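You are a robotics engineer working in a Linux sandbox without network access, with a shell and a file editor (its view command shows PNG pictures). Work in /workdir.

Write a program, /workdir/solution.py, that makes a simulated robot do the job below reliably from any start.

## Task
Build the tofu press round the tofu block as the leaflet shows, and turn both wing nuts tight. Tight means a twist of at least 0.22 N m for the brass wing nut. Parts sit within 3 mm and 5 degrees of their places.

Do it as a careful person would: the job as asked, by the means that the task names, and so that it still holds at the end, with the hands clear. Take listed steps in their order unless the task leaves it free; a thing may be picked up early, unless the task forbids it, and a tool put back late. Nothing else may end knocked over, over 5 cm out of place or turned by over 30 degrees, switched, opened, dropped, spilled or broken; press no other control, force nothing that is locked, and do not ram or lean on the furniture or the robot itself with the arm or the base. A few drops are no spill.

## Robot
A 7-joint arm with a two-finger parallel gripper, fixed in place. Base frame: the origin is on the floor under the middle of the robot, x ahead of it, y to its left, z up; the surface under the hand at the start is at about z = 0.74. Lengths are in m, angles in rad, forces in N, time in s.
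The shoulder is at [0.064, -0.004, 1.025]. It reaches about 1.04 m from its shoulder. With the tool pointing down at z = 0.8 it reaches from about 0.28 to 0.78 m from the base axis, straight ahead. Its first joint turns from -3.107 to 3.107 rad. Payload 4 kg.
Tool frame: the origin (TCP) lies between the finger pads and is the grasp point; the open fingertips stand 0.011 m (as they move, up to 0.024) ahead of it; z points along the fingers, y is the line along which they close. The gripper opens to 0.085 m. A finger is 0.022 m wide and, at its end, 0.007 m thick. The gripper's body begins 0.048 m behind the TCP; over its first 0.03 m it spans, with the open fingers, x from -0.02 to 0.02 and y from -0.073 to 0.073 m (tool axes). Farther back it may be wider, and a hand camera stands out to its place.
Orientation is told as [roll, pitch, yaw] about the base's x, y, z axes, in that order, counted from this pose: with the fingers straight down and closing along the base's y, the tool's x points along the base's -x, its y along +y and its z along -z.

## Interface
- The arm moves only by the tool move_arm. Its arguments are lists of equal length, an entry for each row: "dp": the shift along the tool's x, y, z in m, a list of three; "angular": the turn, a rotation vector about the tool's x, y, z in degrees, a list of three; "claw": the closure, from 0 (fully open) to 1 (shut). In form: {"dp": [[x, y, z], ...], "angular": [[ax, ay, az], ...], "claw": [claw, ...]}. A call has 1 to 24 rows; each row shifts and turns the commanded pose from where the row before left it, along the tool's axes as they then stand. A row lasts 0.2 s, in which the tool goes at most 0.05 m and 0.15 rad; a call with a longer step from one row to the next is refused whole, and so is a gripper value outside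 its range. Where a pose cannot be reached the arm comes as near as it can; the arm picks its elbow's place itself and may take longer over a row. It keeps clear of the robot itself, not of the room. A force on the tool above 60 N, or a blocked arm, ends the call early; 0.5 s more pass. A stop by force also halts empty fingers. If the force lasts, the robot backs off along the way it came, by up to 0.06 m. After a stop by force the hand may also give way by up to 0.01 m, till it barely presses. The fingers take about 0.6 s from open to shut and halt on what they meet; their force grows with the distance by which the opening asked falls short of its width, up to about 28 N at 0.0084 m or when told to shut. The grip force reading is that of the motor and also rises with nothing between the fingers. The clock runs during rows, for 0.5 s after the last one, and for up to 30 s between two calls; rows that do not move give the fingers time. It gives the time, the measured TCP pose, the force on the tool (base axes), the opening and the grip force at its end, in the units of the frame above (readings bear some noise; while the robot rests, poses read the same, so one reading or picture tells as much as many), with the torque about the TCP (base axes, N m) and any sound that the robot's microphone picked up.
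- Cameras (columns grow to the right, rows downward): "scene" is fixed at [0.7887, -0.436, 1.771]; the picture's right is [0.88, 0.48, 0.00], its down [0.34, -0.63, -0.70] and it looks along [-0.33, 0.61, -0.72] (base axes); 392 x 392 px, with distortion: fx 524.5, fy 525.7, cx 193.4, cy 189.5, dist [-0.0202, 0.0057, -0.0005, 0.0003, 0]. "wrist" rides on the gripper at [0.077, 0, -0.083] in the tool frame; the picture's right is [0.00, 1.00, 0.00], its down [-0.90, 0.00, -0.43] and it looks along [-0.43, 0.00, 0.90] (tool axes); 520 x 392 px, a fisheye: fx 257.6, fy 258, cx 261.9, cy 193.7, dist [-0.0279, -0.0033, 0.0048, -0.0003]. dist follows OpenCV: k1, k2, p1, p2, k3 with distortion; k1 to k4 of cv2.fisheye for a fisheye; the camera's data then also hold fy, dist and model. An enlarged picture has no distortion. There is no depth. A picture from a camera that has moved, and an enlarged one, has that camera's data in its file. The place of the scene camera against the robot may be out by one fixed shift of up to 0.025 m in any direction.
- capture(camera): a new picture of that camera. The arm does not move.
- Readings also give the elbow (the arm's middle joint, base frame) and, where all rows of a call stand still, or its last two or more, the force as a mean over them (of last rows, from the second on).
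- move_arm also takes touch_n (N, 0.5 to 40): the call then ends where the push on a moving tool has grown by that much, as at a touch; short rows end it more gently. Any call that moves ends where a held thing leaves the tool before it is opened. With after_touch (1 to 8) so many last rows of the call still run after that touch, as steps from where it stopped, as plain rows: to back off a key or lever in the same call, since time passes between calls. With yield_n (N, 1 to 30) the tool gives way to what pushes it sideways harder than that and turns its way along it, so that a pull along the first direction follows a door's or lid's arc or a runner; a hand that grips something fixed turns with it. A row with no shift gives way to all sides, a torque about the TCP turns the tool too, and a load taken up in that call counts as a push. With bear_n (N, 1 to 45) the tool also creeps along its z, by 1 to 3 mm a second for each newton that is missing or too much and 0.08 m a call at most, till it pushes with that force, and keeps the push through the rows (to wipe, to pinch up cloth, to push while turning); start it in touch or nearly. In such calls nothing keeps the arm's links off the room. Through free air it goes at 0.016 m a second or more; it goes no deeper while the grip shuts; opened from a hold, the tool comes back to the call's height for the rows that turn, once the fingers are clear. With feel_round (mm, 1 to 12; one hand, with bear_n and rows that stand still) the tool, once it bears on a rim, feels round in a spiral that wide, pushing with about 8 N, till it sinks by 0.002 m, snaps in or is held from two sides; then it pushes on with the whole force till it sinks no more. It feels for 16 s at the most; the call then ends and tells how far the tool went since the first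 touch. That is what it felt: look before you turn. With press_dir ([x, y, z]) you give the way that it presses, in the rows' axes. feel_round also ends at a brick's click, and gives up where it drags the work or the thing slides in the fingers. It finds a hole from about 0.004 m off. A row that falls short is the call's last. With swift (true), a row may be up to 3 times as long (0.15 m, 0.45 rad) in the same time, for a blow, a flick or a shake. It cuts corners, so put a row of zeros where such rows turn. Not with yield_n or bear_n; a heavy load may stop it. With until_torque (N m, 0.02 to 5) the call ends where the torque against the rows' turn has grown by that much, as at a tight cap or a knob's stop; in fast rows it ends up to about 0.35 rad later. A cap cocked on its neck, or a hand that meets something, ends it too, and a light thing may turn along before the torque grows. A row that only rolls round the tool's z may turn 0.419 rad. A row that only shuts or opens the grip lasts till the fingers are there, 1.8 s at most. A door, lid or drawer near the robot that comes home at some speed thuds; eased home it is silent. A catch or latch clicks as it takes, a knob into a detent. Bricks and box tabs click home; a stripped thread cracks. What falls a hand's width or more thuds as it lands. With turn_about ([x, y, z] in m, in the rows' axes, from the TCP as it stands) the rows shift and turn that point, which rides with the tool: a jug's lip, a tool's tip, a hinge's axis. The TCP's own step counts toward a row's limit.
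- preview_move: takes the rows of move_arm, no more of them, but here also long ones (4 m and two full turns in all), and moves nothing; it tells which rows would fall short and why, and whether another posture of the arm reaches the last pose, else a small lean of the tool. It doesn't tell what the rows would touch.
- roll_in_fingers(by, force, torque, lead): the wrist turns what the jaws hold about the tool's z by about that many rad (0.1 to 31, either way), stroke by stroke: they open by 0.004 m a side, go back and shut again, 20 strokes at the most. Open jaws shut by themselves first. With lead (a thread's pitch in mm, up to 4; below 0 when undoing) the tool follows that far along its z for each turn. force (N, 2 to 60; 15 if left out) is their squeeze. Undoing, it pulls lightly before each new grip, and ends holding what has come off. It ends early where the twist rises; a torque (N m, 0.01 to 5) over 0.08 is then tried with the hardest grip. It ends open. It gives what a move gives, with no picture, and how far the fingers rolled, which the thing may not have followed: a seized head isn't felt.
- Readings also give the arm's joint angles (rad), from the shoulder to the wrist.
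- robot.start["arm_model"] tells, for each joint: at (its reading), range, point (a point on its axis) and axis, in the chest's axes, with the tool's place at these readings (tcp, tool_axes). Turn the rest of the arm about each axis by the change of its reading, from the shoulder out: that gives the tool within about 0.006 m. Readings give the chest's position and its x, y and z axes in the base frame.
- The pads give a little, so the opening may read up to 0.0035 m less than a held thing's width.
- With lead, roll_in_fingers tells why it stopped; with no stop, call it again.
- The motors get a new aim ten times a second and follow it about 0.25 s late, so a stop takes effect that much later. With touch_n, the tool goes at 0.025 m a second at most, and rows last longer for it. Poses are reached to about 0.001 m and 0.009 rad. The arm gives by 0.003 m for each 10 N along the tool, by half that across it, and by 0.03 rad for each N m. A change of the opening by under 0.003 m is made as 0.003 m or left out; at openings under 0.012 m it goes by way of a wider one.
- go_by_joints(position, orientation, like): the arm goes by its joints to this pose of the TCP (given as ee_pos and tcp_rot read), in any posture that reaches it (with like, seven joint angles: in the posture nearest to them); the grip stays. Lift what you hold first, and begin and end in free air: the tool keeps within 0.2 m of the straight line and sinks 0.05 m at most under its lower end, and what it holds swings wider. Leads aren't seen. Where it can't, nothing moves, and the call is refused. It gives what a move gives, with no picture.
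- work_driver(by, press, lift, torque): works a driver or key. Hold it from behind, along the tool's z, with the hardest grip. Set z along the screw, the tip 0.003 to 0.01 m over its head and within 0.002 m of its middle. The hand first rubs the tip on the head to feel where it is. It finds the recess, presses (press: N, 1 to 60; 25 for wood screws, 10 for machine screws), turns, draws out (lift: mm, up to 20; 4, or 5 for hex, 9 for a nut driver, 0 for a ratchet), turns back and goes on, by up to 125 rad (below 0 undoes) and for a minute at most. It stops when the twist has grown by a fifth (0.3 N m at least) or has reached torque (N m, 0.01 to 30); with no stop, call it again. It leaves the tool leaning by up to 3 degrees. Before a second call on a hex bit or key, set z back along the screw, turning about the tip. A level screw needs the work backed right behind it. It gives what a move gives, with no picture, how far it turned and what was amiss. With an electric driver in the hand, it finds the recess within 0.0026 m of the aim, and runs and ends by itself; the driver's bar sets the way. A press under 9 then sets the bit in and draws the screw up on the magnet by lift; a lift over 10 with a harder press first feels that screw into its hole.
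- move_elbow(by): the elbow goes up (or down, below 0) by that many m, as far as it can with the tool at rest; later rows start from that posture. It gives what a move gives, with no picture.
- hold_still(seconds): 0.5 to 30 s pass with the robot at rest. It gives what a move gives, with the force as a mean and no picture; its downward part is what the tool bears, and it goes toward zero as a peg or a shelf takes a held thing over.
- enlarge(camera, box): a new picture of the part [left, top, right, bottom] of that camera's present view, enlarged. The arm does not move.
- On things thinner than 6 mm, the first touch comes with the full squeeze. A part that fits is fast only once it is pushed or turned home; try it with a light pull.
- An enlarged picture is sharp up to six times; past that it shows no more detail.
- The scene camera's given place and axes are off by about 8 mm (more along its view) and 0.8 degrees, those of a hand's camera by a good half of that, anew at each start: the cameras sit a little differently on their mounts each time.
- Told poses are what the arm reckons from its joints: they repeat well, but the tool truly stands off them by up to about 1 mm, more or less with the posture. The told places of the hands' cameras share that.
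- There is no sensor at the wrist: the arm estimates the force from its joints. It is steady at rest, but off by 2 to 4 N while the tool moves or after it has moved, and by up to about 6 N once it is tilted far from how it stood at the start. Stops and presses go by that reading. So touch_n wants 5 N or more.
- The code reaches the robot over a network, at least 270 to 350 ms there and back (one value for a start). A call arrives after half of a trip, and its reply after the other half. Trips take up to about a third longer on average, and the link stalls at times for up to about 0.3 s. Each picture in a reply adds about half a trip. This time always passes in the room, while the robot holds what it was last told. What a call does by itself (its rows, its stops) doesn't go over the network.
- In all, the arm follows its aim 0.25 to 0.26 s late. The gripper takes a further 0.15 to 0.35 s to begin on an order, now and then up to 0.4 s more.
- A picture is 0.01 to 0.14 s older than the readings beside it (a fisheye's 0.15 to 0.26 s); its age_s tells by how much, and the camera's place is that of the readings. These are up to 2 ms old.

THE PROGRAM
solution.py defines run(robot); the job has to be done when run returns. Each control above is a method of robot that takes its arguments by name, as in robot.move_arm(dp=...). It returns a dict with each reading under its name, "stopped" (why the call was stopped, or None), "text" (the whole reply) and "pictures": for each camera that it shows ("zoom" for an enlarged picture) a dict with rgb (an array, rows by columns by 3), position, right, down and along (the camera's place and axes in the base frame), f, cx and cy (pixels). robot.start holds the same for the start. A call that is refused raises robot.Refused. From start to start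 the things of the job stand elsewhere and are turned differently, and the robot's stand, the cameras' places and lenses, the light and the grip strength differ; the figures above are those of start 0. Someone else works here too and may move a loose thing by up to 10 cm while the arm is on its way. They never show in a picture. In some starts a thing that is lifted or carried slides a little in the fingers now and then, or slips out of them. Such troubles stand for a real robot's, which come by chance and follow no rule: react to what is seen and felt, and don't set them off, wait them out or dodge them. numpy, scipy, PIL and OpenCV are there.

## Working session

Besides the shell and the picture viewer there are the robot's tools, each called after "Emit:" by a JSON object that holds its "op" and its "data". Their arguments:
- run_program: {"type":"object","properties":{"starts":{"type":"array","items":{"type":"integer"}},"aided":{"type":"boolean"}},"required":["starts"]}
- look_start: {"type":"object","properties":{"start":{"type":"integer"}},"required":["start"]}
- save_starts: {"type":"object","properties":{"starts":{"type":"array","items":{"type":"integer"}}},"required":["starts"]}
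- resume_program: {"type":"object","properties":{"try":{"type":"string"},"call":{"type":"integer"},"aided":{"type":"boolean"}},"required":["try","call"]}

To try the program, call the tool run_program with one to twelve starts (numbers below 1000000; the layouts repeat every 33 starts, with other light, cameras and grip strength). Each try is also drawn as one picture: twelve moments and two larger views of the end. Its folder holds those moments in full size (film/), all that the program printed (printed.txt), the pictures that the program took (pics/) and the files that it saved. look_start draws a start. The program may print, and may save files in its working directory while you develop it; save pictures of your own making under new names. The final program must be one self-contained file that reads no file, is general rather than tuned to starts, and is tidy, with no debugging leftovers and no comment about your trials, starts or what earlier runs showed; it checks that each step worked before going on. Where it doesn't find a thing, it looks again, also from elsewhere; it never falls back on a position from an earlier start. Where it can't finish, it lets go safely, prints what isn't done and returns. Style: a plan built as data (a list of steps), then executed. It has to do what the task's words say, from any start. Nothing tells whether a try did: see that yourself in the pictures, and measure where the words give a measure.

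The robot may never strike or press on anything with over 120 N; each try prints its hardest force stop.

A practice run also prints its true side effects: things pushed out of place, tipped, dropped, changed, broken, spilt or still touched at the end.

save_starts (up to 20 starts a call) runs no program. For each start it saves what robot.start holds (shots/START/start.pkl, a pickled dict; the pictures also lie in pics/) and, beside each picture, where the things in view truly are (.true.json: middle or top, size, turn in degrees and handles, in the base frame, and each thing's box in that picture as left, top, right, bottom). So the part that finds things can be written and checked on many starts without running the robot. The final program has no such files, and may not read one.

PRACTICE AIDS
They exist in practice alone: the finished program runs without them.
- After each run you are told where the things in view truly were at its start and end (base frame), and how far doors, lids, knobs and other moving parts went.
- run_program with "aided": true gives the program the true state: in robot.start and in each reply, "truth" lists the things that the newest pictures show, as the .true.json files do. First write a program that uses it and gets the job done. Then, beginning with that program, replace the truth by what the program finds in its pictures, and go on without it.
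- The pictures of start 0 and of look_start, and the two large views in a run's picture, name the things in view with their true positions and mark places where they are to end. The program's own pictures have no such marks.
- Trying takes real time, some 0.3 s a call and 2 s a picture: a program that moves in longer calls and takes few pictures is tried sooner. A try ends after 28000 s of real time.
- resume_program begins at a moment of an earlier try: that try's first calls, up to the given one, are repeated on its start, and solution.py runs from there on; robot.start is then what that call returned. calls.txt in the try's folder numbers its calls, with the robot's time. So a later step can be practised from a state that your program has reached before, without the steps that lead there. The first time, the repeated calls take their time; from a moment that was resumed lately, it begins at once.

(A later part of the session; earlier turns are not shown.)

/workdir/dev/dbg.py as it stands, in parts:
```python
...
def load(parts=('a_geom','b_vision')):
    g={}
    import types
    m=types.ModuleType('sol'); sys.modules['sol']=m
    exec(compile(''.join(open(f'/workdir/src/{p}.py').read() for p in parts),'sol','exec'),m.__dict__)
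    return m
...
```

```bash
cd /workdir && cat src/c_find.py; cat dev/build.sh dev/harness.py dev/snap.py dev/aid.py dev/replay.py dev/data.py
```

```text
# ---------------------------------------------------------------- finding things

# Brightness, redness and yellowness against the table's, in shade and in light.
MATERIALS = {
    "table": ((-0.35, 0.02, 0.03), (0.2, -0.02, -0.03)),
    "steel": ((-0.5, -0.08, -0.08), (0.1, -0.1, -0.12)),
    "white": ((0.3, -0.13, -0.13), (0.85, -0.17, -0.16)),
    "blue": ((-0.6, -0.25, -0.3), (0.1, -0.45, -0.5)),
    "brass": ((-0.3, 0.07, 0.35), (-0.5, 0.16, 0.95)),
    "pale wood": ((-0.4, 0.05, 0.19), (0.7, -0.08, 0.02)),
    "red wood": ((-0.35, 0.25, 0.16), (0.0, 0.22, 0.12)),
    "dark wood": ((-0.3, 0.13, 0.04), (-1.6, 0.1, 0.07)),
}
CAMERA_PLAY = sigmas(5, 5, 5, 0.5, 0.5, 0.5)
FOUND = 0.6
TINT_SPREAD = np.array([0.2, 0.035, 0.05], np.float32)


def tints(rgb):
    light = np.log(rgb + 12)
    return np.stack([light.mean(-1), light[..., 0] - light[..., 1], light[..., 1] - light[..., 2]], -1)


def square(middle, half, count):
    """A grid of points on the table."""
    steps = np.linspace(-half, half, count)
    x, y = np.meshgrid(middle[0] + steps, middle[1] + steps, indexing="ij")
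    return np.stack([x, y, np.full_like(x, TABLE_Z)], -1)


def table_tint(samples, guess):
    """The middle of the samples that have about the guessed hue."""
    for _ in range(3):
        alike = norm((samples - guess)[:, 1:]) < 0.045
        guess = np.median(samples[alike], axis=0) if alike.any() else guess
    return guess


class Relief:
    """A map of the heights of the things on the table, each grown by a margin."""
    CELL, HALF = 2.5 * MM, 1.25

    def __init__(self, things, margin=4 * MM):
        self.spots = square((0, 0), self.HALF, round(2 * self.HALF / self.CELL) + 1)[..., :2]
        self.heights = np.full(self.spots.shape[:2], TABLE_Z)
        for thing in things:
            if thing.pose is not None and not thing.held:
                corners = apply(thing.pose, thing.shape.corners)
                low, high = self.cells(np.array([corners.min(0) - 3 * margin, corners.max(0) + 3 * margin]))
                area = np.s_[low[0]:high[0] + 1, low[1]:high[1] + 1]
                tops = [prism.tops(thing.pose, self.spots[area], margin) for prism in thing.shape.prisms]
                self.heights[area] = np.max(tops + [self.heights[area]], axis=0)

    def cells(self, points):
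        return np.clip(np.rint((points[..., :2] + self.HALF) / self.CELL).astype(int), 0, len(self.heights) - 1)

    def under(self, points):
        cells = self.cells(points)
        return self.heights[cells[..., 0], cells[..., 1]]

    def clears(self, points):
        return (points[..., 2] > self.under(points) - 1e-4).all(-1)

    def free_spots(self, middle, rim, count=8):
        """The roomiest places inside the rim and within easy reach of the arm, with their room."""
        spots = self.spots[::4, ::4]
        room = ndimage.distance_transform_edt(self.heights[::4, ::4] <= TABLE_Z) * 4 * self.CELL
        room *= (abs(norm(spots - middle) - 0.48) < 0.14) & (inside(rim, spots) > 0)
        while count and room.max() > 0.035:
            best = np.unravel_index(np.argmax(room), room.shape)
            yield spots[best], room[best]
            room[norm(spots - spots[best]) < 0.06] = 0
            count -= 1


def inside(rim, points):
    """How far points lie inside a convex rim, seen from above."""
    return -(points[..., :2] @ rim[:, :2].T + rim[:, 2]).max(-1)


class Overhead:
    """A view thrown onto the table top, with the materials and the edges in it marked."""
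    SIZE = 440

    def __init__(self, view, table, load=None):
        self.view, self.eye = view, view.eye[:3, 3]
        axis, lens = view.eye[:3, 2], view.lens
        distance = (TABLE_Z - self.eye[2]) / axis[2]
        half = distance * min(0.6 * lens["rgb"].shape[1] / lens["f"], 1)
        spots = square(self.eye + distance * axis, half, self.SIZE)
        self.corner, self.cell = spots[0, 0, :2], 2 * half / (self.SIZE - 1)
        self.seen = view.sees(spots.reshape(-1, 3), [load] if load else []).reshape(spots.shape[:2])
        self.seen &= unit(self.eye - spots)[..., 2] > 0.55
        self.seen[[0, -1]] = self.seen[:, [0, -1]] = False
        pixels = view.pixels(spots)
        tint = tints(view.sample(view.rgb, pixels))
        tint = (tint - table_tint(tint[self.seen][::7], table).astype(np.float32)) / TINT_SPREAD
        likeness = {}
        for name, ends in MATERIALS.items():
            shade, light = np.array(ends, np.float32) / TINT_SPREAD
            along = np.clip((tint - shade) @ (light - shade) / norm(light - shade) ** 2, 0, 1)
            likeness[name] = (2 + ((tint - shade - along[..., None] * (light - shade)) ** 2).sum(-1)) ** -3
        total = sum(likeness.values()) + 20 ** -3
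        self.materials = {name: (value / total * self.seen).astype(np.float16) for name, value in likeness.items()}
        tone = view.sample(view.tone, pixels)
        dx, dy = np.gradient(tone, axis=(0, 1))
        power = (dx ** 2 + dy ** 2).sum(-1)
        crest = (power / (ndimage.maximum_filter(power, 3) + 1e-6)) ** 3 * self.seen / (power + 1.5)
        self.edges = np.dstack([(dy ** 2 - dx ** 2).sum(-1) * crest, -2 * (dx * dy).sum(-1) * crest])

    def shadow(self, points):
        """Where in the grid the rays through these points meet the table."""
        stretch = (self.eye[2] - TABLE_Z) / np.maximum(self.eye[2] - points[..., 2:], 0.02)
        return (self.eye[:2] - self.corner + (points[..., :2] - self.eye[:2]) * stretch) / self.cell

    def pick(self, image, points):
        cells = np.clip(self.shadow(points) + 0.5, 0, self.SIZE - 1).astype(int)
        return image[cells[..., 0], cells[..., 1]]

    def evidence(self, kind, known, blur):
        """Maps of what is seen, of the kind's material and of the way that edges run.

        Known things count less; a thing that is not a part lies under them, so they hide it.
        """
        novel = np.ones(self.seen.shape, np.float32)
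        for thing in known:
            for prism in thing.shape.prisms:
                corners = self.shadow(apply(thing.pose, prism.corners))[:, ::-1]
                cv2.fillConvexPoly(novel, cv2.convexHull(np.rint(corners).astype(np.int32)),
                                   0.6 if kind.grips and thing.kind is not LEAFLET_STAND else 0)
        sigma, seen = max(blur / self.cell, 0.8), self.seen & (novel > 0)
        colour = cv2.GaussianBlur(self.materials[kind.material] * novel, (0, 0), sigma)
        edges = cv2.GaussianBlur(self.edges, (0, 0), sigma) * 1.6 * sigma
        edges *= (novel / np.maximum(norm(edges), 1))[..., None]
        return np.dstack([seen, colour * seen, edges])


def table_rim(overheads):
    """The table top's outline, as the lines that bound it."""
    spots = square((0, 0), 1.1, 221)
    seen = sum(o.pick(o.seen, spots).astype(int) for o in overheads)
    table = sum(o.pick(o.materials["table"], spots) for o in overheads)
    patches, _ = ndimage.label(ndimage.binary_opening(table > np.maximum(0.6 * seen, 1.1), iterations=2))
    sizes = np.bincount(patches[patches > 0], minlength=2)
    if sizes.max() < 300:
        raise Trouble("the table cannot be made out")
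    return ConvexHull(spots[(sizes > 0.1 * sizes.max())[patches]][:, :2]).equations


class Search:
    """Guesses many poses for a thing, rests them on what is known, and improves the best of them."""

    def __init__(self, kind, overheads, things, random, habit):
        self.kind, self.overheads, self.random, self.habit = kind, overheads, random, habit
        self.known = [t for t in things if t.pose is not None and not t.held]
        self.relief = Relief(self.known if kind.grips else [], 0)
        self.relief.heights = ndimage.minimum_filter(self.relief.heights, 3)
        if any(t.kind is kind.stand and t.pose is None for t in things):
            self.relief.heights = np.maximum(self.relief.heights, TABLE_Z + kind.stand.shape.prisms[0].corners[-1, 2])
        shape = kind.shape
        core = random.uniform(shape.low, shape.high, (3000, 3))
        self.core = core[shape.distance(core) < -MM][:40]
        self.marks = random.choice(len(shape.points), 150, replace=False, p=shape.lengths / shape.lengths.sum())
        self.grain = np.clip(norm(shape.size) / 30, 3 * MM, 7 * MM)

    def focus(self, blur):
        self.maps = [o.evidence(self.kind, self.known, blur) for o in self.overheads]

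    def rested(self, poses):
        points = spread(poses, self.kind.shape.points[self.marks])
        poses[:, 2, 3] += (self.relief.under(points) - points[..., 2]).max(1)
        return poses

    def scores(self, poses, count=150):
        shape, marks = self.kind.shape, self.marks[:count]
        points, core = spread(poses, shape.points[marks]), spread(poses, self.core[:count // 3])
        tangents = spread(poses, shape.tangents[marks]) - poses[:, None, :3, 3]
        sums = np.zeros((4, len(poses)))
        for overhead, maps in zip(self.overheads, self.maps):
            colour = overhead.pick(maps, core)
            rows = colour[..., 0].any(1)
            eyes = np.einsum("ni,nij->nj", overhead.eye - poses[rows, :3, 3], poses[rows, :3, :3])
            a, b = (eyes @ n[marks].T - (n * shape.points)[marks].sum(1) for n in (shape.first, shape.second))
            edge, away = overhead.pick(maps, points[rows]), points[rows] - overhead.eye
            x, y = np.moveaxis(tangents[rows, :, :2] - away[..., :2] * tangents[rows, :, 2:] / away[..., 2:], -1, 0)
            outline, crease = edge[..., 0] * (a * b < 0), edge[..., 0] * ((a > 0) & (b > 0) & ~shape.smooth[marks])
            agreement = (edge[..., 2] * (x * x - y * y) + edge[..., 3] * 2 * x * y) / (x * x + y * y + 0.05)
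            sums[:2] += colour[..., 1].mean(1), colour[..., 0].mean(1)
            sums[2:, rows] += ((outline + CREASE * crease) * agreement).mean(1), outline.mean(1)
        usual = poses[:, 2, :3] @ self.kind.rests[0][2, :3] > 0.98
        return 0.6 * sums[0] / (sums[1] + 0.3) + sums[2] / (sums[3] + 0.15) + self.habit * usual

    def guesses(self, spots, count, tumbled):
        """Poses that cover places where the thing's material is seen from several sides."""
        rise = self.random.uniform(0, min(self.kind.shape.size[2], 0.04), len(spots))
        seeds = np.c_[spots[:, :2], self.relief.under(spots) + rise]
        seen, colour = sum(o.pick(maps, seeds)[:, :2] for o, maps in zip(self.overheads, self.maps)).T
        chance = (colour / (seen + 0.5)).astype(float) ** 4 * (seeds[:, 2] < TABLE_Z + 0.17) + 1e-12
        seeds = seeds[self.random.choice(len(seeds), count, p=chance / chance.sum())]
        poses = np.array(self.kind.rests)[self.random.integers(len(self.kind.rests), size=count)]
        if tumbled:
            poses[:, :3, :3] = Rotation.from_quat(self.random.normal(size=(count, 4))).as_matrix()
        poses = self.turned(poses, self.random.uniform(-np.pi, np.pi, (count, 1)) * [0, 0, 1])
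        anchors = self.core[self.random.integers(len(self.core), size=count)]
        poses[:, :3, 3] = seeds - np.einsum("nij,nj->ni", poses[:, :3, :3], anchors)
        return self.rested(poses)

    def turned(self, poses, turns):
        """The poses, each turned about the thing's middle."""
        moved = poses.copy()
        moved[:, :3, :3] = Rotation.from_rotvec(turns).as_matrix() @ poses[:, :3, :3]
        moved[:, :3, 3] += (poses - moved)[:, :3, :3] @ self.kind.shape.middle
        return moved

    def fittest(self, poses, scores, count, crowding):
        """The best poses, though not too many that are alike."""
        order = np.argsort(-scores)[:5 * count]
        x, z = poses[order, :3, 0], poses[order, :3, 2]
        traits = np.c_[spread(poses[order], self.kind.shape.middle[None])[:, 0] / (3 * self.grain),
                       1.5 * z, 2 * (x[:, :, None] * x[:, None]).reshape(-1, 9)]
        rivals = np.tril(cdist(traits, traits) < 1, -1).sum(1)
        return poses[order[np.argsort(crowding * np.sqrt(rivals) - scores[order])[:count]]]

    def best(self, spots, tumbled):
        """A few different poses that fit well."""
        self.focus(self.grain)
        poses = self.guesses(spots, 12000 if tumbled else 5000, tumbled)
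        scores = np.concatenate([self.scores(part, 60) for part in np.array_split(poses, 6)])
        for keep, stride in ((250, 1.5), (80, 0.8), (30, 0.4), (15, 0.2)):
            poses = self.fittest(poses, scores, keep, 0.06)
            self.focus(min(stride, 1) * self.grain)
            scores, broods = self.scores(poses), 600 // keep
            for _ in range(8 if tumbled else 4):
                steps = self.random.normal(size=(keep * broods, 5)) * self.random.random((keep * broods, 5))
                steps *= 2 * stride * self.grain
                turns = steps[:, 2:] * [2 * tumbled, 2 * tumbled, 1] * 3 / norm(self.kind.shape.size)
                young = self.turned(np.repeat(poses, broods, axis=0), turns)
                young[:, :2, 3] += steps[:, :2]
                fitness = self.scores(self.rested(young)).reshape(keep, broods)
                better = fitness.max(1) > scores
                poses[better] = young.reshape(keep, broods, 4, 4)[better, fitness.argmax(1)[better]]
                scores = np.maximum(scores, fitness.max(1))
        return self.fittest(poses, scores, 4, 1)


def locate(thing, overheads, things, spots, random, tumbled=False, hints=()):
    """Gives a thing the pose that fits the views best; tells the share of its outline found there."""
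    thing.pose = None
    search, views = Search(thing.kind, overheads, things, random, 0.02 if tumbled else 0.1), [o.view for o in overheads]
    guesses = [(T, bool(thing.kind.grips)) for T in hints] + [(T, False) for T in search.best(spots, False)]
    if tumbled and thing.kind.grips:
        guesses += [(T, True) for T in search.best(spots, True)]
    results = []
    for thing.pose, free in guesses:
        play = sigmas(3, 3, 3, 5, 5, 5) if free else in_plane(thing.pose[2, :3], 3, 0.5, 3, 0.3)
        share = fit(views, {thing: play}, things, reaches=(4, 3, 2, 1.2, 0.8))[thing][0]
        results.append((share + search.scores(thing.pose[None])[0] - 0.04 * free, thing.pose))
        note("    cand", thing.name, free, results[-1][0], share, tw(thing.pose))
    merit, thing.pose = max(results, key=lambda result: result[0])
    if thing.kind.reversible and thing.pose[2, 2] < 0:
        nudge(thing, np.r_[0, 0, 0, np.pi, 0, 0])
    return merit


def calibrate(views, thing, things):
    """Finds the camera's error from views of one thing from several sides."""
    camera, guess, sightings = views[0].camera, thing.pose, []
    for view in views:
        thing.pose = guess
        if view.sees(apply(guess, thing.shape.points)).mean() < 0.8:
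            continue
        sweep([view], thing, things, [sigmas(14, 0, 0, 0, 0, 0), sigmas(0, 14, 0, 0, 0, 0), sigmas(0, 0, 0, 0, 0, 3)])
        share = fit([view], {thing: sigmas(5, 5, 5, 0.5, 0.5, 2)}, things, reaches=(5, 4, 3, 2, 1.2, 0.8))[thing][0]
        note("  sighting", share, tw(inv(guess) @ thing.pose))
        if share > 0.4:
            sightings.append((view.tool @ camera.mount, inv(view.eye) @ thing.pose))
    if len(sightings) < 4:
        raise Trouble(f"the {thing.name} cannot be made out")

    def poses(x):
        return pose(x[:3], x[3:6]), on_table(*guess[:2, 3] + x[6:8], heading(guess) + x[8])

    def misses(x):
        error, place = poses(x)
        corners = thing.shape.corners[::2]
        gaps = [apply(eye @ error @ seen, corners) - apply(place, corners) for eye, seen in sightings]
        return np.r_[np.ravel(gaps) / MM, x[:6] / CAMERA_PLAY]

    camera.error, thing.pose = poses(least_squares(misses, np.zeros(9), loss="soft_l1", x_scale=MM).x)
    note("  coarse", tw(camera.error))
    for reaches in ((3, 2, 1.5, 1), (2, 1.2, 0.8, 0.6, 0.5)):
        share = fit(views, {thing: sigmas(2, 2, 0.1, 0.03, 0.03, 1)}, things, CAMERA_PLAY, reaches)[thing][0]
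    note("  fine", tw(camera.error), share)
    if share < FOUND:
        raise Trouble("the hand camera's error cannot be measured")
#!/bin/bash
# usage: build.sh experiment.py  -> solution.py with harness
cd /workdir; cat src/*.py dev/harness.py dev/snap.py "$@" > solution.py; python3 -m py_compile solution.py

import pickle as _pk, time as _time, traceback as _tb
_run=run
def _clean(r):
    return {k:v for k,v in r.items() if k!='truth'}
class _Spy:
    def __init__(s,r): s._r=r; s.start=_clean(r.start); s.Refused=r.Refused; s.log=[('start',{},r.start)]; s.truth=r.start.get('truth')
    def __getattr__(s,n):
        f=getattr(s._r,n)
        def g(**k):
            try: r=f(**k)
            except s.Refused as e: s.log.append((n,k,str(e))); note('REFUSED',n,str(e)[:200]); raise
            s.log.append((n,k,r))
            if r.get('truth'): s.truth=r['truth']
            return _clean(r)
        return g
_F=open('note.txt','w')
def note(*a):
    print(*[np.round(x,2).tolist() if isinstance(x,(np.ndarray,float,np.floating)) else x for x in a],file=_F,flush=True)
def tw(T): return twist(T)*[1e3,1e3,1e3,1/DEG,1/DEG,1/DEG]
def run(robot):
    spy=_Spy(robot)
    try: globals().get('main',_run)(spy)
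    except Exception: note(_tb.format_exc()); print(_tb.format_exc()[-600:])
    finally: _pk.dump(spy.log,open('log.pkl','wb'))

import os as _os
_os.makedirs('ov',exist_ok=True); _N=[0]
def overlay(view,things,show,k=1.5):
    im=cv2.resize(view.lens['rgb'][:,:,::-1],None,fx=k,fy=k,interpolation=cv2.INTER_CUBIC)
    for t in show:
        if t.pose is None: continue
        e=Edges(view,t,things,0.001)
        if not e.count: continue
        miss,c=e.peaks(0.0006); noise=np.hypot(0.3,0.12e-3*e.scale)
        for p,m,cc,n,o in zip(e.at,miss,c,noise,e.outline):
            q=(p+0.5)*k-0.5
            cv2.circle(im,(int(q[0]*16),int(q[1]*16)),20 if o else 12,(0,255,0) if cc>2 and abs(m)<3*n else (0,0,255),-1,cv2.LINE_AA,4)
    return im
def snap(views,things,show):
    _N[0]+=1
    for i,v in enumerate(views): cv2.imwrite(f'ov/{_N[0]:03d}_{i}.jpg',overlay(v,things,show))
    return '#%d'%_N[0]

_K={'steel press bed':PRESS_BED,'slatted drain board':DRAIN_BOARD,'firm tofu block':TOFU_BLOCK,'long side board':LONG_BOARD,'short end board':SHORT_BOARD,'press lid':PRESS_LID,'dark cross bar':CROSS_BAR,'brass wing nut':WING_NUT,'board rack':BOARD_RACK,'blue tofu dish':TOFU_DISH}
def truth_things(robot):
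    out=[]
    for t in robot.truth:
        if t['name'] in _K:
            k=_K[t['name']]; sh=k.shape; R=turn(z=t['yaw']*DEG)@turn(x=t.get('tilt',0)*DEG)
            out.append(Thing(k,shift(*t['centre'])@R@shift(*-sh.middle)))
            if sh is not NUT: out[-1].pose[2,3]=t['foot_top_z'][0]
    return out
def tr(robot,*names):
    for t in robot.truth:
        if any(n in t['name'] for n in names): note('   truth',t['name'],t['centre'],t['yaw'],t.get('tilt'),t['foot_top_z'])
def view_pose(b,c,d,yaw,tilt):
    R=turn(z=yaw)@turn(y=tilt)@DOWN; e=R@b.camera.mount
    R[:3,3]=c-d*e[:3,2]-e[:3,3]; return R
def aided_setup(robot,cls):
    b=cls(robot); T0=list(robot.truth); survey_views(b); robot.truth=T0; b.things=truth_things(robot); b.bed=bed=[t for t in b.things if t.shape is BED][0]
    b.rim=ConvexHull(np.vstack([apply(t.pose,t.shape.corners)[:,:2] for t in b.things])).equations
    c=bed.pose[:3,3]; az=np.arctan2(c[1],c[0]-.06); V=[]
    for rel,d,tilt in ((-2.6,.33,0),(-1.3,.3,.3),(0,.42,.1),(1.3,.3,0),(2.6,.33,.3)):
        g=view_pose(b,c,d,az+np.pi+rel,tilt); g=b.aloft(g)
        b.travel(g); V+=b.close_views(b.outline(bed),15,1)
    for re in ((8,6,4,3),(4,3,2,1.5,1),(2,1.2,.8,.6,.5)):
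        q=fit(V,{t:sigmas(1,1,.2,.1,.1,1) for t in b.things if t.shape not in (RACK,DISH)},b.things,sigmas(5,5,5,.5,.5,.5),re)
    note('cam',twist(b.camera.error)*1000,tw(bed.pose))
    return b,bed
def of(b,shape): return [t for t in b.things if t.shape is shape]
def save_state(b,name='state.pkl'):
    _pk.dump(([(t.name,t.pose,t.placed,t.held) for t in b.things],b.camera.error,b.camera.mount,b.rim,b.arm.claw,b.width),open(name,'wb'))
def resumed(robot,cls,run,name='state.pkl'):
    st=_pk.load(open(f'/workdir/runs/{run}/{name}','rb')); now=robot.start
    robot.start=_pk.load(open(f'/workdir/shots/{int(run.split("start")[1])%33}/start.pkl','rb'))
    b=cls(robot); robot.start=now; b.arm.rest(); b.arm.aim=b.arm.tool
    KN={k.name:k for k in _K.values()}
    b.things=[Thing(t[0],KN[t[0]].shape,t[1],len(t)>3 and t[3],t[2],KN[t[0]]) for t in st[0]]
    b.camera.error,b.camera.mount,b.rim=st[1:4]; b.bed=of(b,BED)[0]; b.load=next((t for t in b.things if t.held),None)
    b.arm.claw=st[4] if len(st)>4 else 1-b.arm.opening/WIDEST; b.width=st[5] if len(st)>4 else 0
    return b
def survey_views(b):
    V=[b.wide_view()]
    for az in np.linspace(100,-55,7)*DEG:
        g=shift(*b.kin.shoulder[:2],0)@turn(z=az)@shift(.47,0,TABLE_Z+.42)@turn(z=np.pi/2)@turn(y=12*DEG)@DOWN
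        b.travel(g); V.append(b.wide_view())
    return V
def relocate(b,robot,thing):
    note('LOST',thing.name,tw(b.where(thing)),'held',thing.held,'op',b.arm.opening*1000)
    if b.load and b.arm.opening<b.width-.008: b.load.pose=b.where(b.load); b.load.held=False; b.load.shape=b.load.kind.shape; b.load=None; b.arm.grip(WIDEST)
    b.arm.aim=b.arm.tool; b.rise(.05); b.move(b.aloft(lifted(b.arm.aim,.15))); b.wide_view()
    for t in truth_things(robot):
        c=[x for x in b.things if x.kind is t.kind and not x.held]
        d=[norm(x.pose[:3,3]-t.pose[:3,3]) for x in c]
        if c and min(d)>.004 and not c[np.argmin(d)].placed:
            x=thing if thing.kind is t.kind and not thing.held else c[np.argmin(d)]; note('  MOVED',t.name,tw(x.pose),'->',tw(t.pose)); x.pose=t.pose
    tr(robot,thing.name.split()[0])
"""usage: replay.py runfolder : runs solution.py on the logged replies, in /tmp/rp"""
import sys,pickle,os,types,shutil
run=os.path.abspath(sys.argv[1]); log=pickle.load(open(run+'/log.pkl','rb'))
shutil.rmtree('/tmp/rp',ignore_errors=True); os.makedirs('/tmp/rp'); os.chdir('/tmp/rp')
class End(BaseException): pass
class R:
    class Refused(Exception): pass
    start=log[0][2]; i=0
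    def __getattr__(s,n):
        def g(**k):
            R.i+=1
            if R.i>=len(log): raise End('log over')
            if log[R.i][0]!=n: raise End(f'call {R.i}: {n} but log has {log[R.i][0]}')
            if isinstance(log[R.i][2],str): raise R.Refused(log[R.i][2])
            return log[R.i][2]
        return g
m=types.ModuleType('sol'); sys.modules['sol']=m
exec(compile(open('/workdir/solution.py').read(),'/workdir/solution.py','exec'),m.__dict__)
m._pk=types.SimpleNamespace(dump=lambda *a:None,load=pickle.load)
try: m.run(R())
except End as e: print('END',e)
import sys,pickle,glob,json,numpy as np,cv2,types,os
def loadall():
    m=types.ModuleType('sol'); sys.modules['sol']=m
    src=''.join(open(f).read() for f in sorted(glob.glob('/workdir/src/*.py')))
    open('/tmp/sol_src.py','w').write(src)
    m.note=lambda *a:None; m.snap=lambda *a:''
    exec(compile(src,'/tmp/sol_src.py','exec'),m.__dict__)
    m.tw=lambda T: m.twist(T)*[1e3,1e3,1e3,57.3,57.3,57.3]
    return m
S=loadall(); globals().update({k:v for k,v in S.__dict__.items() if not k.startswith('__')})
np.set_printoptions(precision=2,suppress=True,linewidth=200)
from dbg import sheet
def tool_of(r): return pose(r["ee_pos"], Rotation.from_euler("xyz", r["tcp_rot"]).as_rotvec()) @ DOWN
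_K={'steel press bed':PRESS_BED,'slatted drain board':DRAIN_BOARD,'firm tofu block':TOFU_BLOCK,'long side board':LONG_BOARD,'short end board':SHORT_BOARD,'press lid':PRESS_LID,'dark cross bar':CROSS_BAR,'brass wing nut':WING_NUT,'board rack':BOARD_RACK,'blue tofu dish':TOFU_DISH,'leaflet':LEAFLET_STAND}
def truths(ts):
    out=[]
    for t in ts:
        if t['name'] in _K:
            k=_K[t['name']]; sh=k.shape; R=turn(z=t['yaw']*DEG)@turn(x=t.get('tilt',0)*DEG)
            T=shift(*t['centre'])@R@shift(*-sh.middle)
            if sh is not NUT: T[2,3]=t['foot_top_z'][0]
            if not any(o.kind is k and norm(o.pose[:3,3]-T[:3,3])<.01 for o in out): out.append(Thing(k,T))
    return out
def dataset(run):
    log=pickle.load(open(run+'/log.pkl','rb')); st=log[0][2]
    cam=Camera(st['pictures']['wrist'],tool_of(st)); wide=[];zoom=[];ts=[];op=st['opening']
    for n,k,r in log:
        if isinstance(r,str): continue
        op=r.get('opening',op); ts+=r.get('truth') or []
        p=r.get('pictures') or {}
        if n in('start','capture') and 'wrist' in p: wide.append(View(p['wrist'],cam,op))
        if 'zoom' in p: zoom.append(View(p['zoom'],cam,op))
    return cam,wide,zoom,truths(ts)
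def shot(s):
    st=pickle.load(open(f'/workdir/shots/{s}/start.pkl','rb')); cam=Camera(st['pictures']['wrist'],tool_of(st)); ts=[]
    for f in glob.glob(f'/workdir/shots/{s}/pics/*.true.json'):
        d=json.load(open(f)); ts+=d['things'] if isinstance(d,dict) else d
    return cam,View(st['pictures']['wrist'],cam,st['opening']),truths(ts)
def draw(view,things,k=1.5,col=(0,255,0),im=None):
    if im is None: im=cv2.resize(view.lens['rgb'][:,:,::-1],None,fx=k,fy=k,interpolation=cv2.INTER_CUBIC)
    for t in things:
        e=Edges(view,t,[t],0.001)
        if not e.count: continue
        for p in e.at:
            q=(p+0.5)*k-0.5; cv2.circle(im,(int(q[0]*16),int(q[1]*16)),9,col,-1,cv2.LINE_AA,4)
    return im
```

```bash
cd /workdir && ls runs | tail -8; ls runs/032_start6; grep -v -E "cand|sighting|confirm|  bed|review" runs/032_start6/note.txt | sed -n '/first wing nut/,$p' | head -120 | cut -c1-260
```

```text
028_start38
028_start44
028_start45
028_start49
029_start35
030_start3
031_start4
032_start6
calls.txt
film
film.png
log.pkl
note.txt
ov
pics
printed.txt
solution.py
STEP fitting the first wing nut 559
 move wing nut False 9.45 9.0 [329.46, 325.88, 748.57, 65.48, -74.83, -74.77] [310.0, 350.0, 740.0, 0.0, 0.0, 180.0] [0.0, 16.23, 24.88, 100.84, -100.84, 41.77]
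  measure #75 wing nut 0.98 [-0.7, 0.01, 0.88, 0.04, -0.02, -0.0]
  grip wing nut 46.0 None [-1.48, -2.06, 1.95]
  measure #76 wing nut 0.86 [0.28, 0.3, 0.45, 2.46, -0.04, -0.09]
TROUBLE the wing nut slipped out of the fingers 570
  found wing nut 1.55 [312.16, 455.69, 752.37, 8.56, 149.54, 94.45]
STEP fitting the first wing nut 595
 move wing nut False 17.33 9.0 [319.06, 88.46, 749.72, 62.74, 78.64, 78.61] [470.39, -464.0, 749.0, 80.93, -46.72, -46.72] [0.0, 14.54, 10.65, 69.28, -69.28, 69.28]
  measure #78 wing nut 0.9 [0.44, -0.08, 1.32, 0.03, -1.73, -0.01]
  grip wing nut 46.0 None [-0.03, -1.71, 0.26]
  measure #79 wing nut 0.87 [0.46, -0.64, 0.6, 0.12, -0.08, -0.04]
  measure #80 wing nut 0.86 [0.19, -0.12, -0.06, 0.63, -0.56, -0.96]
  measure #81 wing nut 0.98 [-0.04, 0.27, 0.12, 0.1, 0.03, 0.02]
  measure #82 wing nut 0.83 [-2.6, -0.03, 0.1, -0.0, 5.64, 0.03]
 move wing nut False 8.35 9.0 [469.01, -461.8, 748.97, 82.55, -42.41, -42.38] [460.0, -470.0, 740.0, 0.0, 0.0, 30.0] [0.0, 16.23, 24.88, 100.84, -100.84, 41.77]
  measure #83 wing nut 0.46 [0.67, -0.07, 1.35, 0.0, -7.51, -0.01]
TROUBLE the wing nut is not where it was 624
STEP fitting the first wing nut 644
 move wing nut False 8.34 9.0 [469.66, -462.29, 748.63, 81.5, -45.23, -45.19] [460.0, -470.0, 740.0, 0.0, 0.0, 30.0] [0.0, 16.23, 24.88, 100.84, -100.84, 41.77]
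  measure #85 wing nut 0.46 [-0.37, -0.05, 0.92, -0.02, -2.95, -0.02]
TROUBLE the wing nut is not where it was 651
STEP fitting the first wing nut 671
 move wing nut False 8.34 9.0 [469.4, -462.12, 748.67, 81.33, -45.66, -45.62] [460.0, -470.0, 740.0, 0.0, 0.0, 30.0] [0.0, 16.23, 24.88, 100.84, -100.84, 41.77]
  measure #87 wing nut 0.48 [-0.01, -0.02, 1.0, -0.01, -1.93, -0.01]
TROUBLE the wing nut is not where it was 678
  found wing nut 1.48 [469.62, -462.25, 748.35, 72.44, -55.65, -35.07]
STEP fitting the first wing nut 698
 move wing nut False 17.42 9.0 [312.17, 455.69, 752.37, 8.54, 149.56, 94.47] [304.0, 269.61, 749.0, 29.58, 110.4, 110.4] [0.0, 16.8, 6.08, 58.11, -58.11, 75.73]
  measure #89 wing nut 0.89 [-0.71, -0.01, -0.13, -0.01, -1.17, -0.01]
  grip wing nut 46.0 None [-1.87, -1.74, 1.1]
  measure #90 wing nut 0.83 [0.15, 0.72, 0.38, 0.68, -0.05, -0.02]
  measure #91 wing nut 0.86 [0.31, -0.47, -0.08, -0.09, -0.01, 0.01]
  measure #92 wing nut 0.84 [0.06, 0.23, 0.05, 0.09, -0.01, 0.0]
  measure #93 wing nut 0.81 [1.31, -1.51, -1.18, 0.42, -1.4, -10.66]
 move wing nut False 21.84 9.0 [302.28, 269.24, 747.49, 19.9, 108.58, 102.51] [310.0, 268.0, 749.0, 0.0, 127.28, 127.28] [0.0, 20.8, 18.22, 80.18, -80.18, 61.52]
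  measure #94 wing nut 0.83 [-0.14, 0.02, -0.3, 0.01, -0.89, -0.04]
  grip wing nut 46.4 None [0.56, 0.82, 0.94]
  measure #95 wing nut 0.9 [0.29, 1.6, 2.25, 1.36, -0.52, -6.22]
  measure #96 wing nut 0.88 [-0.02, 0.27, 0.31, 0.02, 0.02, -0.04]
  measure #97 wing nut 0.86 [0.01, -0.26, -0.27, 0.04, 0.22, -0.04]
  measure #98 wing nut 0.77 [-3.65, -0.87, -1.78, 0.66, 1.4, 12.8]
 move wing nut False 26.25 9.0 [469.62, -462.25, 748.35, 72.44, -55.65, -35.07] [470.39, -464.0, 749.0, 80.93, -46.72, -46.72] [0.0, 17.54, 10.65, 69.28, 69.28, -69.28]
  measure #99 wing nut 0.99 [0.25, -0.03, -0.79, 0.04, 0.25, -0.0]
  grip wing nut 46.4 None [-0.49, -0.07, 0.95]
  measure #100 wing nut 0.99 [-0.3, 0.07, -1.31, 0.41, -0.68, 8.84]
  measure #101 wing nut 1.0 [0.0, 0.02, -0.01, -0.02, -0.01, -0.01]
  measure #102 wing nut 1.0 [0.01, 0.04, -0.03, 0.03, -0.01, -0.02]
  measure #103 wing nut 0.86 [-1.0, -0.6, 1.64, -0.04, 0.07, 13.53]
 move wing nut False 26.24 9.0 [468.48, -463.96, 748.4, 73.73, -55.02, -36.28] [470.39, -464.0, 749.0, 80.93, -46.72, -46.72] [0.0, 17.54, 10.65, 69.28, 69.28, -69.28]
  measure #104 wing nut 1.0 [0.03, 0.01, -0.01, 0.02, 0.06, 0.04]
  grip wing nut 46.4 None [-1.14, -1.13, 0.9]
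  measure #105 wing nut 1.0 [-0.64, 0.07, -1.51, 0.65, 0.3, 9.34]
  measure #106 wing nut 1.0 [-0.01, 0.09, -0.07, -0.15, -0.04, 0.03]
  measure #107 wing nut 1.0 [0.0, -0.05, 0.03, 0.16, 0.0, -0.02]
  measure #108 wing nut 0.88 [-1.0, -0.95, 1.2, 0.09, 0.38, 13.29]
 move wing nut False 26.24 9.0 [468.85, -463.74, 748.05, 74.06, -54.71, -36.19] [470.39, -464.0, 749.0, 80.93, -46.72, -46.72] [0.0, 17.54, 10.65, 69.28, 69.28, -69.28]
  measure #109 wing nut 0.99 [-0.28, 0.04, 0.4, 0.02, 0.26, 0.05]
  grip wing nut 46.0 None [-0.02, -2.2, 0.11]
  measure #110 wing nut 1.0 [-0.59, 0.34, -1.64, 0.09, -0.2, 10.37]
  measure #111 wing nut 1.0 [0.02, 0.08, -0.05, 0.03, -0.01, -0.0]
  measure #112 wing nut 1.0 [0.02, 0.08, -0.07, -0.02, -0.01, -0.01]
  measure #113 wing nut 0.88 [-0.45, -0.79, 1.22, 0.03, -0.12, 13.28]
 move wing nut False 26.24 9.0 [469.11, -464.22, 748.21, 73.86, -55.05, -36.59] [470.39, -464.0, 749.0, 80.93, -46.72, -46.72] [0.0, 17.54, 10.65, 69.28, 69.28, -69.28]
  measure #114 wing nut 1.0 [0.17, 0.02, 0.28, 0.02, 0.18, 0.05]
  grip wing nut 46.4 None [-0.2, -1.35, -0.4]
  measure #115 wing nut 1.0 [-0.61, 0.36, -1.17, 0.24, 0.27, 10.16]
TROUBLE the wing nut slipped out of the fingers 805
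  found wing nut 1.55 [546.27, -468.0, 752.6, -62.94, 116.68, -72.34]
STEP fitting the first wing nut 827
 move wing nut False 27.4 9.0 [313.65, 266.22, 748.13, -11.98, -120.58, -119.19] [620.39, -286.0, 749.0, 52.38, -90.73, -90.73] [0.0, 17.54, 10.65, 69.28, 69.28, -69.28]
  measure #117 wing nut 0.95 [0.62, -0.0, -0.45, -0.05, -0.41, 0.02]
  grip wing nut 46.0 None [-0.26, -1.15, 0.66]
  measure #118 wing nut 0.98 [-0.32, 0.38, -0.55, -0.96, -0.34, 10.83]
  measure #119 wing nut 0.92 [0.02, 0.39, 0.49, 0.3, -0.11, 0.06]
  measure #120 wing nut 0.93 [0.02, 0.04, -0.04, 0.03, -0.1, 0.06]
  measure #121 wing nut 0.82 [-0.8, -0.83, 0.65, -0.32, 0.61, 12.49]
 move wing nut False 21.38 9.0 [620.23, -284.98, 748.17, 41.19, -92.33, -81.79] [620.39, -286.0, 749.0, 52.38, -90.73, -90.73] [0.0, 20.8, 18.22, 80.18, 80.18, -61.52]
  measure #122 wing nut 0.99 [0.27, -0.0, -0.11, 0.04, 0.64, -0.02]
  grip wing nut 46.4 None [-0.66, -0.25, 2.67]
  measure #123 wing nut 1.0 [-0.24, 0.26, -0.82, 0.12, -0.89, 5.72]
  measure #124 wing nut 0.99 [-0.05, -0.23, 0.05, 0.45, 0.03, -0.02]
  measure #125 wing nut 0.99 [-0.02, -0.17, 0.06, 0.13, 0.02, -0.01]
  measure #126 wing nut 0.85 [3.51, -1.19, 0.66, -0.79, 1.11, -11.9]
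 move wing nut False 21.36 9.0 [618.07, -288.71, 747.81, 63.77, -86.05, -98.49] [620.39, -286.0, 749.0, 52.38, -90.73, -90.73] [0.0, 20.8, 18.22, 80.18, 80.18, -61.52]
  measure #127 wing nut 0.95 [0.19, -0.03, -0.32, 0.01, -0.21, -0.03]
  grip wing nut 46.4 None [-0.81, -3.67, 0.28]
  measure #128 wing nut 1.0 [-0.97, 0.1, -0.65, 0.35, 2.24, -5.74]
  measure #129 wing nut 0.98 [0.02, 0.12, -0.04, -0.07, -0.02, 0.0]
  measure #130 wing nut 0.98 [0.0, 0.03, -0.01, 0.02, -0.02, 0.0]
  measure #131 wing nut 0.84 [-1.22, -1.07, 0.08, -0.29, -1.5, 10.27]
 move wing nut False 21.33 9.0 [620.93, -284.9, 747.93, 41.81, -93.44, -84.72] [620.39, -286.0, 749.0, 52.38, -90.73, -90.73] [0.0, 20.8, 18.22, 80.18, 80.18, -61.52]
  measure #132 wing nut 0.97 [-0.02, -0.01, -0.27, 0.02, 0.02, 0.01]
  grip wing nut 46.4 None [-2.01, -0.42, 0.31]
  measure #133 wing nut 0.91 [-0.56, 0.18, -0.3, 0.0, 0.08, 0.02]
  measure #134 wing nut 0.89 [-0.14, -0.28, 0.09, 0.17, 0.07, 0.01]
  measure #135 wing nut 0.88 [-0.03, -0.1, 0.02, 0.06, 0.04, 0.01]
  measure #136 wing nut 0.86 [-0.07, -0.84, 0.83, -0.72, -0.15, 10.86]
 move wing nut False 21.34 9.0 [619.71, -285.53, 748.16, 41.96, -92.23, -83.69] [620.39, -286.0, 749.0, 52.38, -90.73, -90.73] [0.0, 20.8, 18.22, 80.18, 80.18, -61.52]
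  measure #137 wing nut 0.98 [0.07, -0.0, -0.31, 0.06, 0.34, 0.01]
  grip wing nut 46.4 None [-0.92, -1.67, 1.55]
  measure #138 wing nut 0.91 [-0.47, 0.08, -0.32, 0.61, -0.08, 0.03]
  measure #139 wing nut 0.91 [-0.08, -0.21, 0.05, 0.13, -0.09, 0.02]
  measure #140 wing nut 0.92 [0.01, 0.03, -0.02, -0.02, -0.09, 0.03]
  measure #141 wing nut 0.85 [0.04, -0.63, 0.93, -0.67, -0.56, 11.18]
 move wing nut False 21.35 9.0 [619.57, -285.57, 748.37, 41.41, -92.6, -83.7] [620.39, -286.0, 749.0, 52.38, -90.73, -90.73] [0.0, 20.8, 18.22, 80.18, 80.18, -61.52]
  measure #142 wing nut 0.98 [0.28, -0.0, -0.21, 0.02, 0.13, 0.02]
  grip wing nut 46.4 None [0.68, -0.26, 4.29]
  measure #143 wing nut 0.9 [-0.38, -0.23, -0.26, 0.49, -1.35, 8.02]
  measure #144 wing nut 0.88 [-0.41, 0.58, -0.62, 3.78, 2.4, -4.14]
  measure #145 wing nut 1.0 [0.03, 0.04, 0.04, 0.16, 0.02, -0.01]
  measure #146 wing nut 0.82 [-0.57, -0.73, 0.26, -0.73, -1.81, 11.53]
 move wing nut False 21.36 9.0 [620.45, -285.38, 748.27, 40.23, -93.44, -84.29] [620.39, -286.0, 749.0, 52.38, -90.73, -90.73] [0.0, 20.8, 18.22, 80.18, 80.18, -61.52]
  measure #147 wing nut 0.98 [-0.1, -0.01, -0.14, 0.04, 0.56, 0.01]
  grip wing nut 46.4 None [-1.11, -2.24, -0.58]
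  measure #148 wing nut 0.92 [-0.47, -0.46, -0.6, 0.41, -0.04, 0.03]
  measure #149 wing nut 0.9 [-0.07, -0.14, 0.06, 0.18, -0.05, 0.02]
TROUBLE the wing nut slipped out of the fingers 957
  found wing nut 1.5 [596.69, -280.29, 753.18, 59.71, -118.74, -73.9]
STEP fitting the first wing nut 979
```

View /workdir/start0/pics/000_scene.png

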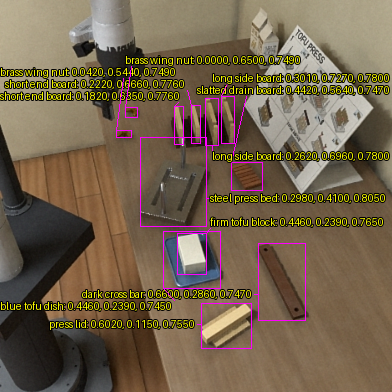

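```bash
cd /workdir && ls runs; cat dev/x6.py dev/x7.py dev/x8.py | cut -c1-260; python3 - <<'E'
import pickle
log=pickle.load(open('runs/032_start6/log.pkl','rb'))
for i in list(range(560,573)):
    n,k,r=log[i]
    print(i,n,len(k.get('dp',[])), r if isinstance(r,str) else (r.get('clock'),r.get('ee_pos'),r.get('tcp_rot'),r.get('opening'),r.get('gripper_force'),r.get('stopped')))
for i,(n,k,r) in enumerate(log):
    if not isinstance(r,str) and r.get('stopped') and 'left the tool' in r['stopped']: print(i,r['clock'],r['ee_pos'],r['tcp_rot'],r['opening'],r['text'][-200:].replace('\n',' | '))
E
```

```text
002_start1
004_start2
005_start2
006_start2
007_start7
008_start7
009_start2
009_start3
009_start4
009_start6
009_start7
010_start17
010_start2
011_start2
012_start2
013_start2
014_start2
015_start2
016_start2
017_start2
018_start2
019_start2
020_start2
021_start2
022_start2
023_start2
024_start2
025_start0
025_start21
026_start0
027_start0
028_start38
028_start44
028_start45
028_start49
029_start35
030_start3
031_start4
032_start6

def main(robot):
    b=resumed(robot,Handler,'020_start2'); arm=b.arm; nut=b.load
    stud=b.bed.pose@shift(.088,0,STUD_TOP*MM)
    def st(tag,t=True):
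        note(tag,(inv(stud)@arm.tool)[:3,3]*1000,'F',arm.force,'Tz',round(arm.torque[2],3),'q',arm.angles[[2,6]],'op',arm.opening*1000,arm.stopped and arm.stopped[:50])
        if t: tr2()
    def tr2():
        arm.robot.capture(camera='wrist')
        for t in robot.truth:
            if 'nut' in t['name'] and t['centre'][2]>.8: note('      truth',np.array(t['centre'])*1000,t['yaw'],t['tilt'],np.array(t['foot_top_z'])*1000)
    note(b.lower(lifted(arm.tool,-.012),5)); b.let_go(8*MM); st('open')
    def hub(z,a): return stud@shift(z=z)@turn(x=10*DEG)@turn(z=heading(inv(stud)@nut.pose)+a)@DOWN@shift(z=.005-fingertip(.021))
    a=min((0,np.pi,),key=lambda a:abs(np.nan_to_num(b.kin.joints(hub(0,a))[6],nan=9)-1.5))
    def roll(angle,n,dz=0,**o): return arm.send([np.r_[0,0,dz/n,0,0,angle/n]]*n+[arm.STILL]*2,**o)
    z=.008
    b.move(hub(z,a)); st('aligned')
    for k in range(16):
        arm.grip(.021); st('shut %d'%k,False)
        roll(np.pi,22,until_torque=.4); st('   turned')
        if arm.stopped: break
        arm.grip(.06); roll(-np.pi,8); z-=.0006; b.move(hub(z,a))
    for k in range(8):
        roll(4*DEG,1); st(' more',k%2)
    arm.grip(.06); st('open'); b.rise(.04)
    arm.grip(0); T=b.bed.pose@shift(0,.062+.02,.008)@DOWN@shift(z=-fingertip(0))
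    b.travel(lifted(T,.1)); b.move(T)
    for f in (10,20,35):
        arm.follow([b.bed.pose@shift(0,.062-.005,.008)@DOWN@shift(z=-fingertip(0))],step=.003,touch_n=f); note('push',arm.force,(inv(b.bed.pose)@arm.tool)[:3,3]*1000,arm.stopped); b.move(T)
    b.rise(.15)

def main(robot):
    now=robot.start; robot.start=_pk.load(open('/workdir/shots/0/start.pkl','rb')); b=Handler(robot); arm=b.arm; arm.claw=1-.030/WIDEST; arm.rest(); arm.aim=arm.tool
    def st():
        r=robot.enlarge(camera='wrist',box=[130,100,390,360]); t=min(r['truth'],key=lambda t:norm(np.array(t['centre'])-arm.tool[:3,3]))
        note(arm.text.split('\n')[0],arm.tool[2,3]*1000,apply(inv(arm.tool),t['centre'])*1000,t['tilt'],arm.opening*1000,arm.stopped)
    arm.follow([lifted(arm.aim,-.022)],step=.01); arm.grip(0)
    st()
    for k in range(4):
        arm.follow([lifted(arm.aim,.03)],step=.012); st()
        if arm.stopped: break
    for k in range(4):
        if arm.stopped: break
        arm.follow([shift(y=.05*(-1)**k)@arm.aim],step=.02); st()

def viewpoints(self, spot, distance, count):
    tools = np.array([turn(z=yaw) @ turn(x=aside) @ turn(y=ahead) @ DOWN for yaw, aside, ahead in itertools.product(
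        np.arange(12) * 30 * DEG, (0, 18 * DEG, -18 * DEG), (14 * DEG, -4 * DEG))])
    eyes = tools @ self.camera.mount
    sights = unit(eyes[:, :3, :3] @ [0, -0.1, 1])
    tools[:, :3, 3] = spot - distance * sights - eyes[:, :3, 3]
    q = self.kin.joints(tools)
    usable = (abs(q[:, 6]) < 2.7) & (q[:, 3] > 0.5) & (norm(tools[:, :2, 3]) < 0.76)
    tools, q, traits = tools[usable], q[usable], np.c_[sights, 0.3 * eyes[:, :3, 0]][usable]
    chosen = [np.argmin(traits[:, 2])]
    while len(chosen) < count:
        chosen.append(np.argmax(norm(traits[:, None] - traits[chosen]).min(1)))
    note('views',usable.sum(),traits[chosen][:,:3])
    return [self.aloft(tools[k]) for k in sorted(chosen, key=lambda k: q[k, 6])]
def main(robot):
    b=Handler(robot); az0=np.arctan2(*b.arm.tool[1::-1,3]); V=[]
    c=np.array([t['centre'] for t in robot.truth if 'bed' in t['name']] or [[0,0,0]])[0]; seen=list(robot.truth)
    for az in np.arange(-50,101,25)[::1 if az0<.4 else -1]*DEG:
        g=shift(*b.kin.shoulder[:2],0)@turn(z=az)@shift(.47,0,TABLE_Z+.42)@turn(z=np.pi/2)@turn(y=20*DEG)@DOWN
        b.travel(g); V.append(b.wide_view()); seen+=robot.truth
    robot.truth=seen; bed=[t for t in truth_things(robot) if t.shape is BED][0]
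    for g in viewpoints(b,apply(bed.pose,[0,0,.03]),.34,5):
        b.travel(g); b.wide_view(); b.close_views(b.outline(bed),15,1)
560 move_arm 18 (1195.7, [0.3046, 0.3291, 0.9158], [-0.004, -0.782, -0.131], 0.0644, 0.1, None)
561 move_arm 6 (1197.7, [0.3046, 0.3286, 0.8237], [-0.005, -0.782, -0.129], 0.0644, 0.0, None)
562 enlarge 0 (None, None, None, None, None, None)
563 move_arm 3 (1200.0, [0.3039, 0.3296, 0.8049], [-0.005, -0.782, -0.129], 0.0644, 0.0, None)
564 move_arm 12 (1203.2, [0.3042, 0.3302, 0.7652], [-0.005, -0.782, -0.129], 0.0644, 0.0, None)
565 move_arm 1 (1205.2, [0.3042, 0.3304, 0.7653], [-0.004, -0.782, -0.131], 0.046, 34.1, None)
566 move_arm 10 (1208.1, [0.3038, 0.3304, 0.8455], [-0.007, -0.787, -0.128], 0.046, 33.9, None)
567 enlarge 0 (None, None, None, None, None, None)
568 move_arm 15 (1212.7, [0.1579, 0.1884, 0.9368], [-0.374, -0.005, -0.627], 0.046, 33.1, None)
569 move_arm 15 (1216.7, [0.3113, 0.3323, 0.9194], [0.0, 0.833, -1.565], 0.0336, 2.3, 'stopped in row 15: the held thing left the tool; the commanded pose is now the measured one')
570 move_arm 1 (1218.6, [0.3115, 0.3324, 0.9193], [0.0, 0.833, -1.565], 0.064, 0.1, None)
571 move_arm 1 (1220.0, [0.3115, 0.3324, 0.9193], [0.0, 0.833, -1.565], 0.0848, 0.1, None)
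572 move_arm 22 (1225.4, [0.3018, 0.3712, 0.9704], [-0.698, -0.333, -2.918], 0.0848, 0.1, None)
77 178.7 [0.6412, 0.1191, 0.815] [0.002, 0.267, 3.138] 0.0024 4.189] | chest position: [-0.0, 0.0002, 1.0248] | chest axes: [[1.0, 0.0, 0.0], [0.0, 1.0, 0.0], [0.0, 0.0, 1.0]] | stopped in row 6: the held thing left the tool; the commanded pose is now the measured one
569 1216.7 [0.3113, 0.3323, 0.9194] [0.0, 0.833, -1.565] 0.0336 position: [-0.0, 0.0002, 1.0248] | chest axes: [[1.0, 0.0, 0.0], [0.0, 1.0, 0.0], [0.0, 0.0, 1.0]] | heard: thud | stopped in row 15: the held thing left the tool; the commanded pose is now the measured one
804 1705.6 [0.4416, -0.4481, 0.9254] [-0.017, 0.002, -2.622] 0.0288  position: [-0.0, 0.0002, 1.0248] | chest axes: [[1.0, 0.0, 0.0], [0.0, 1.0, 0.0], [0.0, 0.0, 1.0]] | heard: thud | stopped in row 6: the held thing left the tool; the commanded pose is now the measured one
956 1993.2 [0.6032, -0.2778, 0.7896] [0.003, 0.255, 2.622] 0.0288 4.014] | chest position: [-0.0, 0.0002, 1.0248] | chest axes: [[1.0, 0.0, 0.0], [0.0, 1.0, 0.0], [0.0, 0.0, 1.0]] | stopped in row 5: the held thing left the tool; the commanded pose is now the measured one
987 2062.8 [0.5872, -0.273, 0.8186] [0.007, 0.194, 2.506] 0.016 4.014] | chest position: [-0.0, 0.0002, 1.0248] | chest axes: [[1.0, 0.0, 0.0], [0.0, 1.0, 0.0], [0.0, 0.0, 1.0]] | stopped in row 6: the held thing left the tool; the commanded pose is now the measured one
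1021 2144.7 [0.5918, -0.2698, 0.9262] [0.133, -0.082, -2.729] 0.0  position: [-0.0, 0.0002, 1.0248] | chest axes: [[1.0, 0.0, 0.0], [0.0, 1.0, 0.0], [0.0, 0.0, 1.0]] | heard: thud | stopped in row 3: the held thing left the tool; the commanded pose is now the measured one
```

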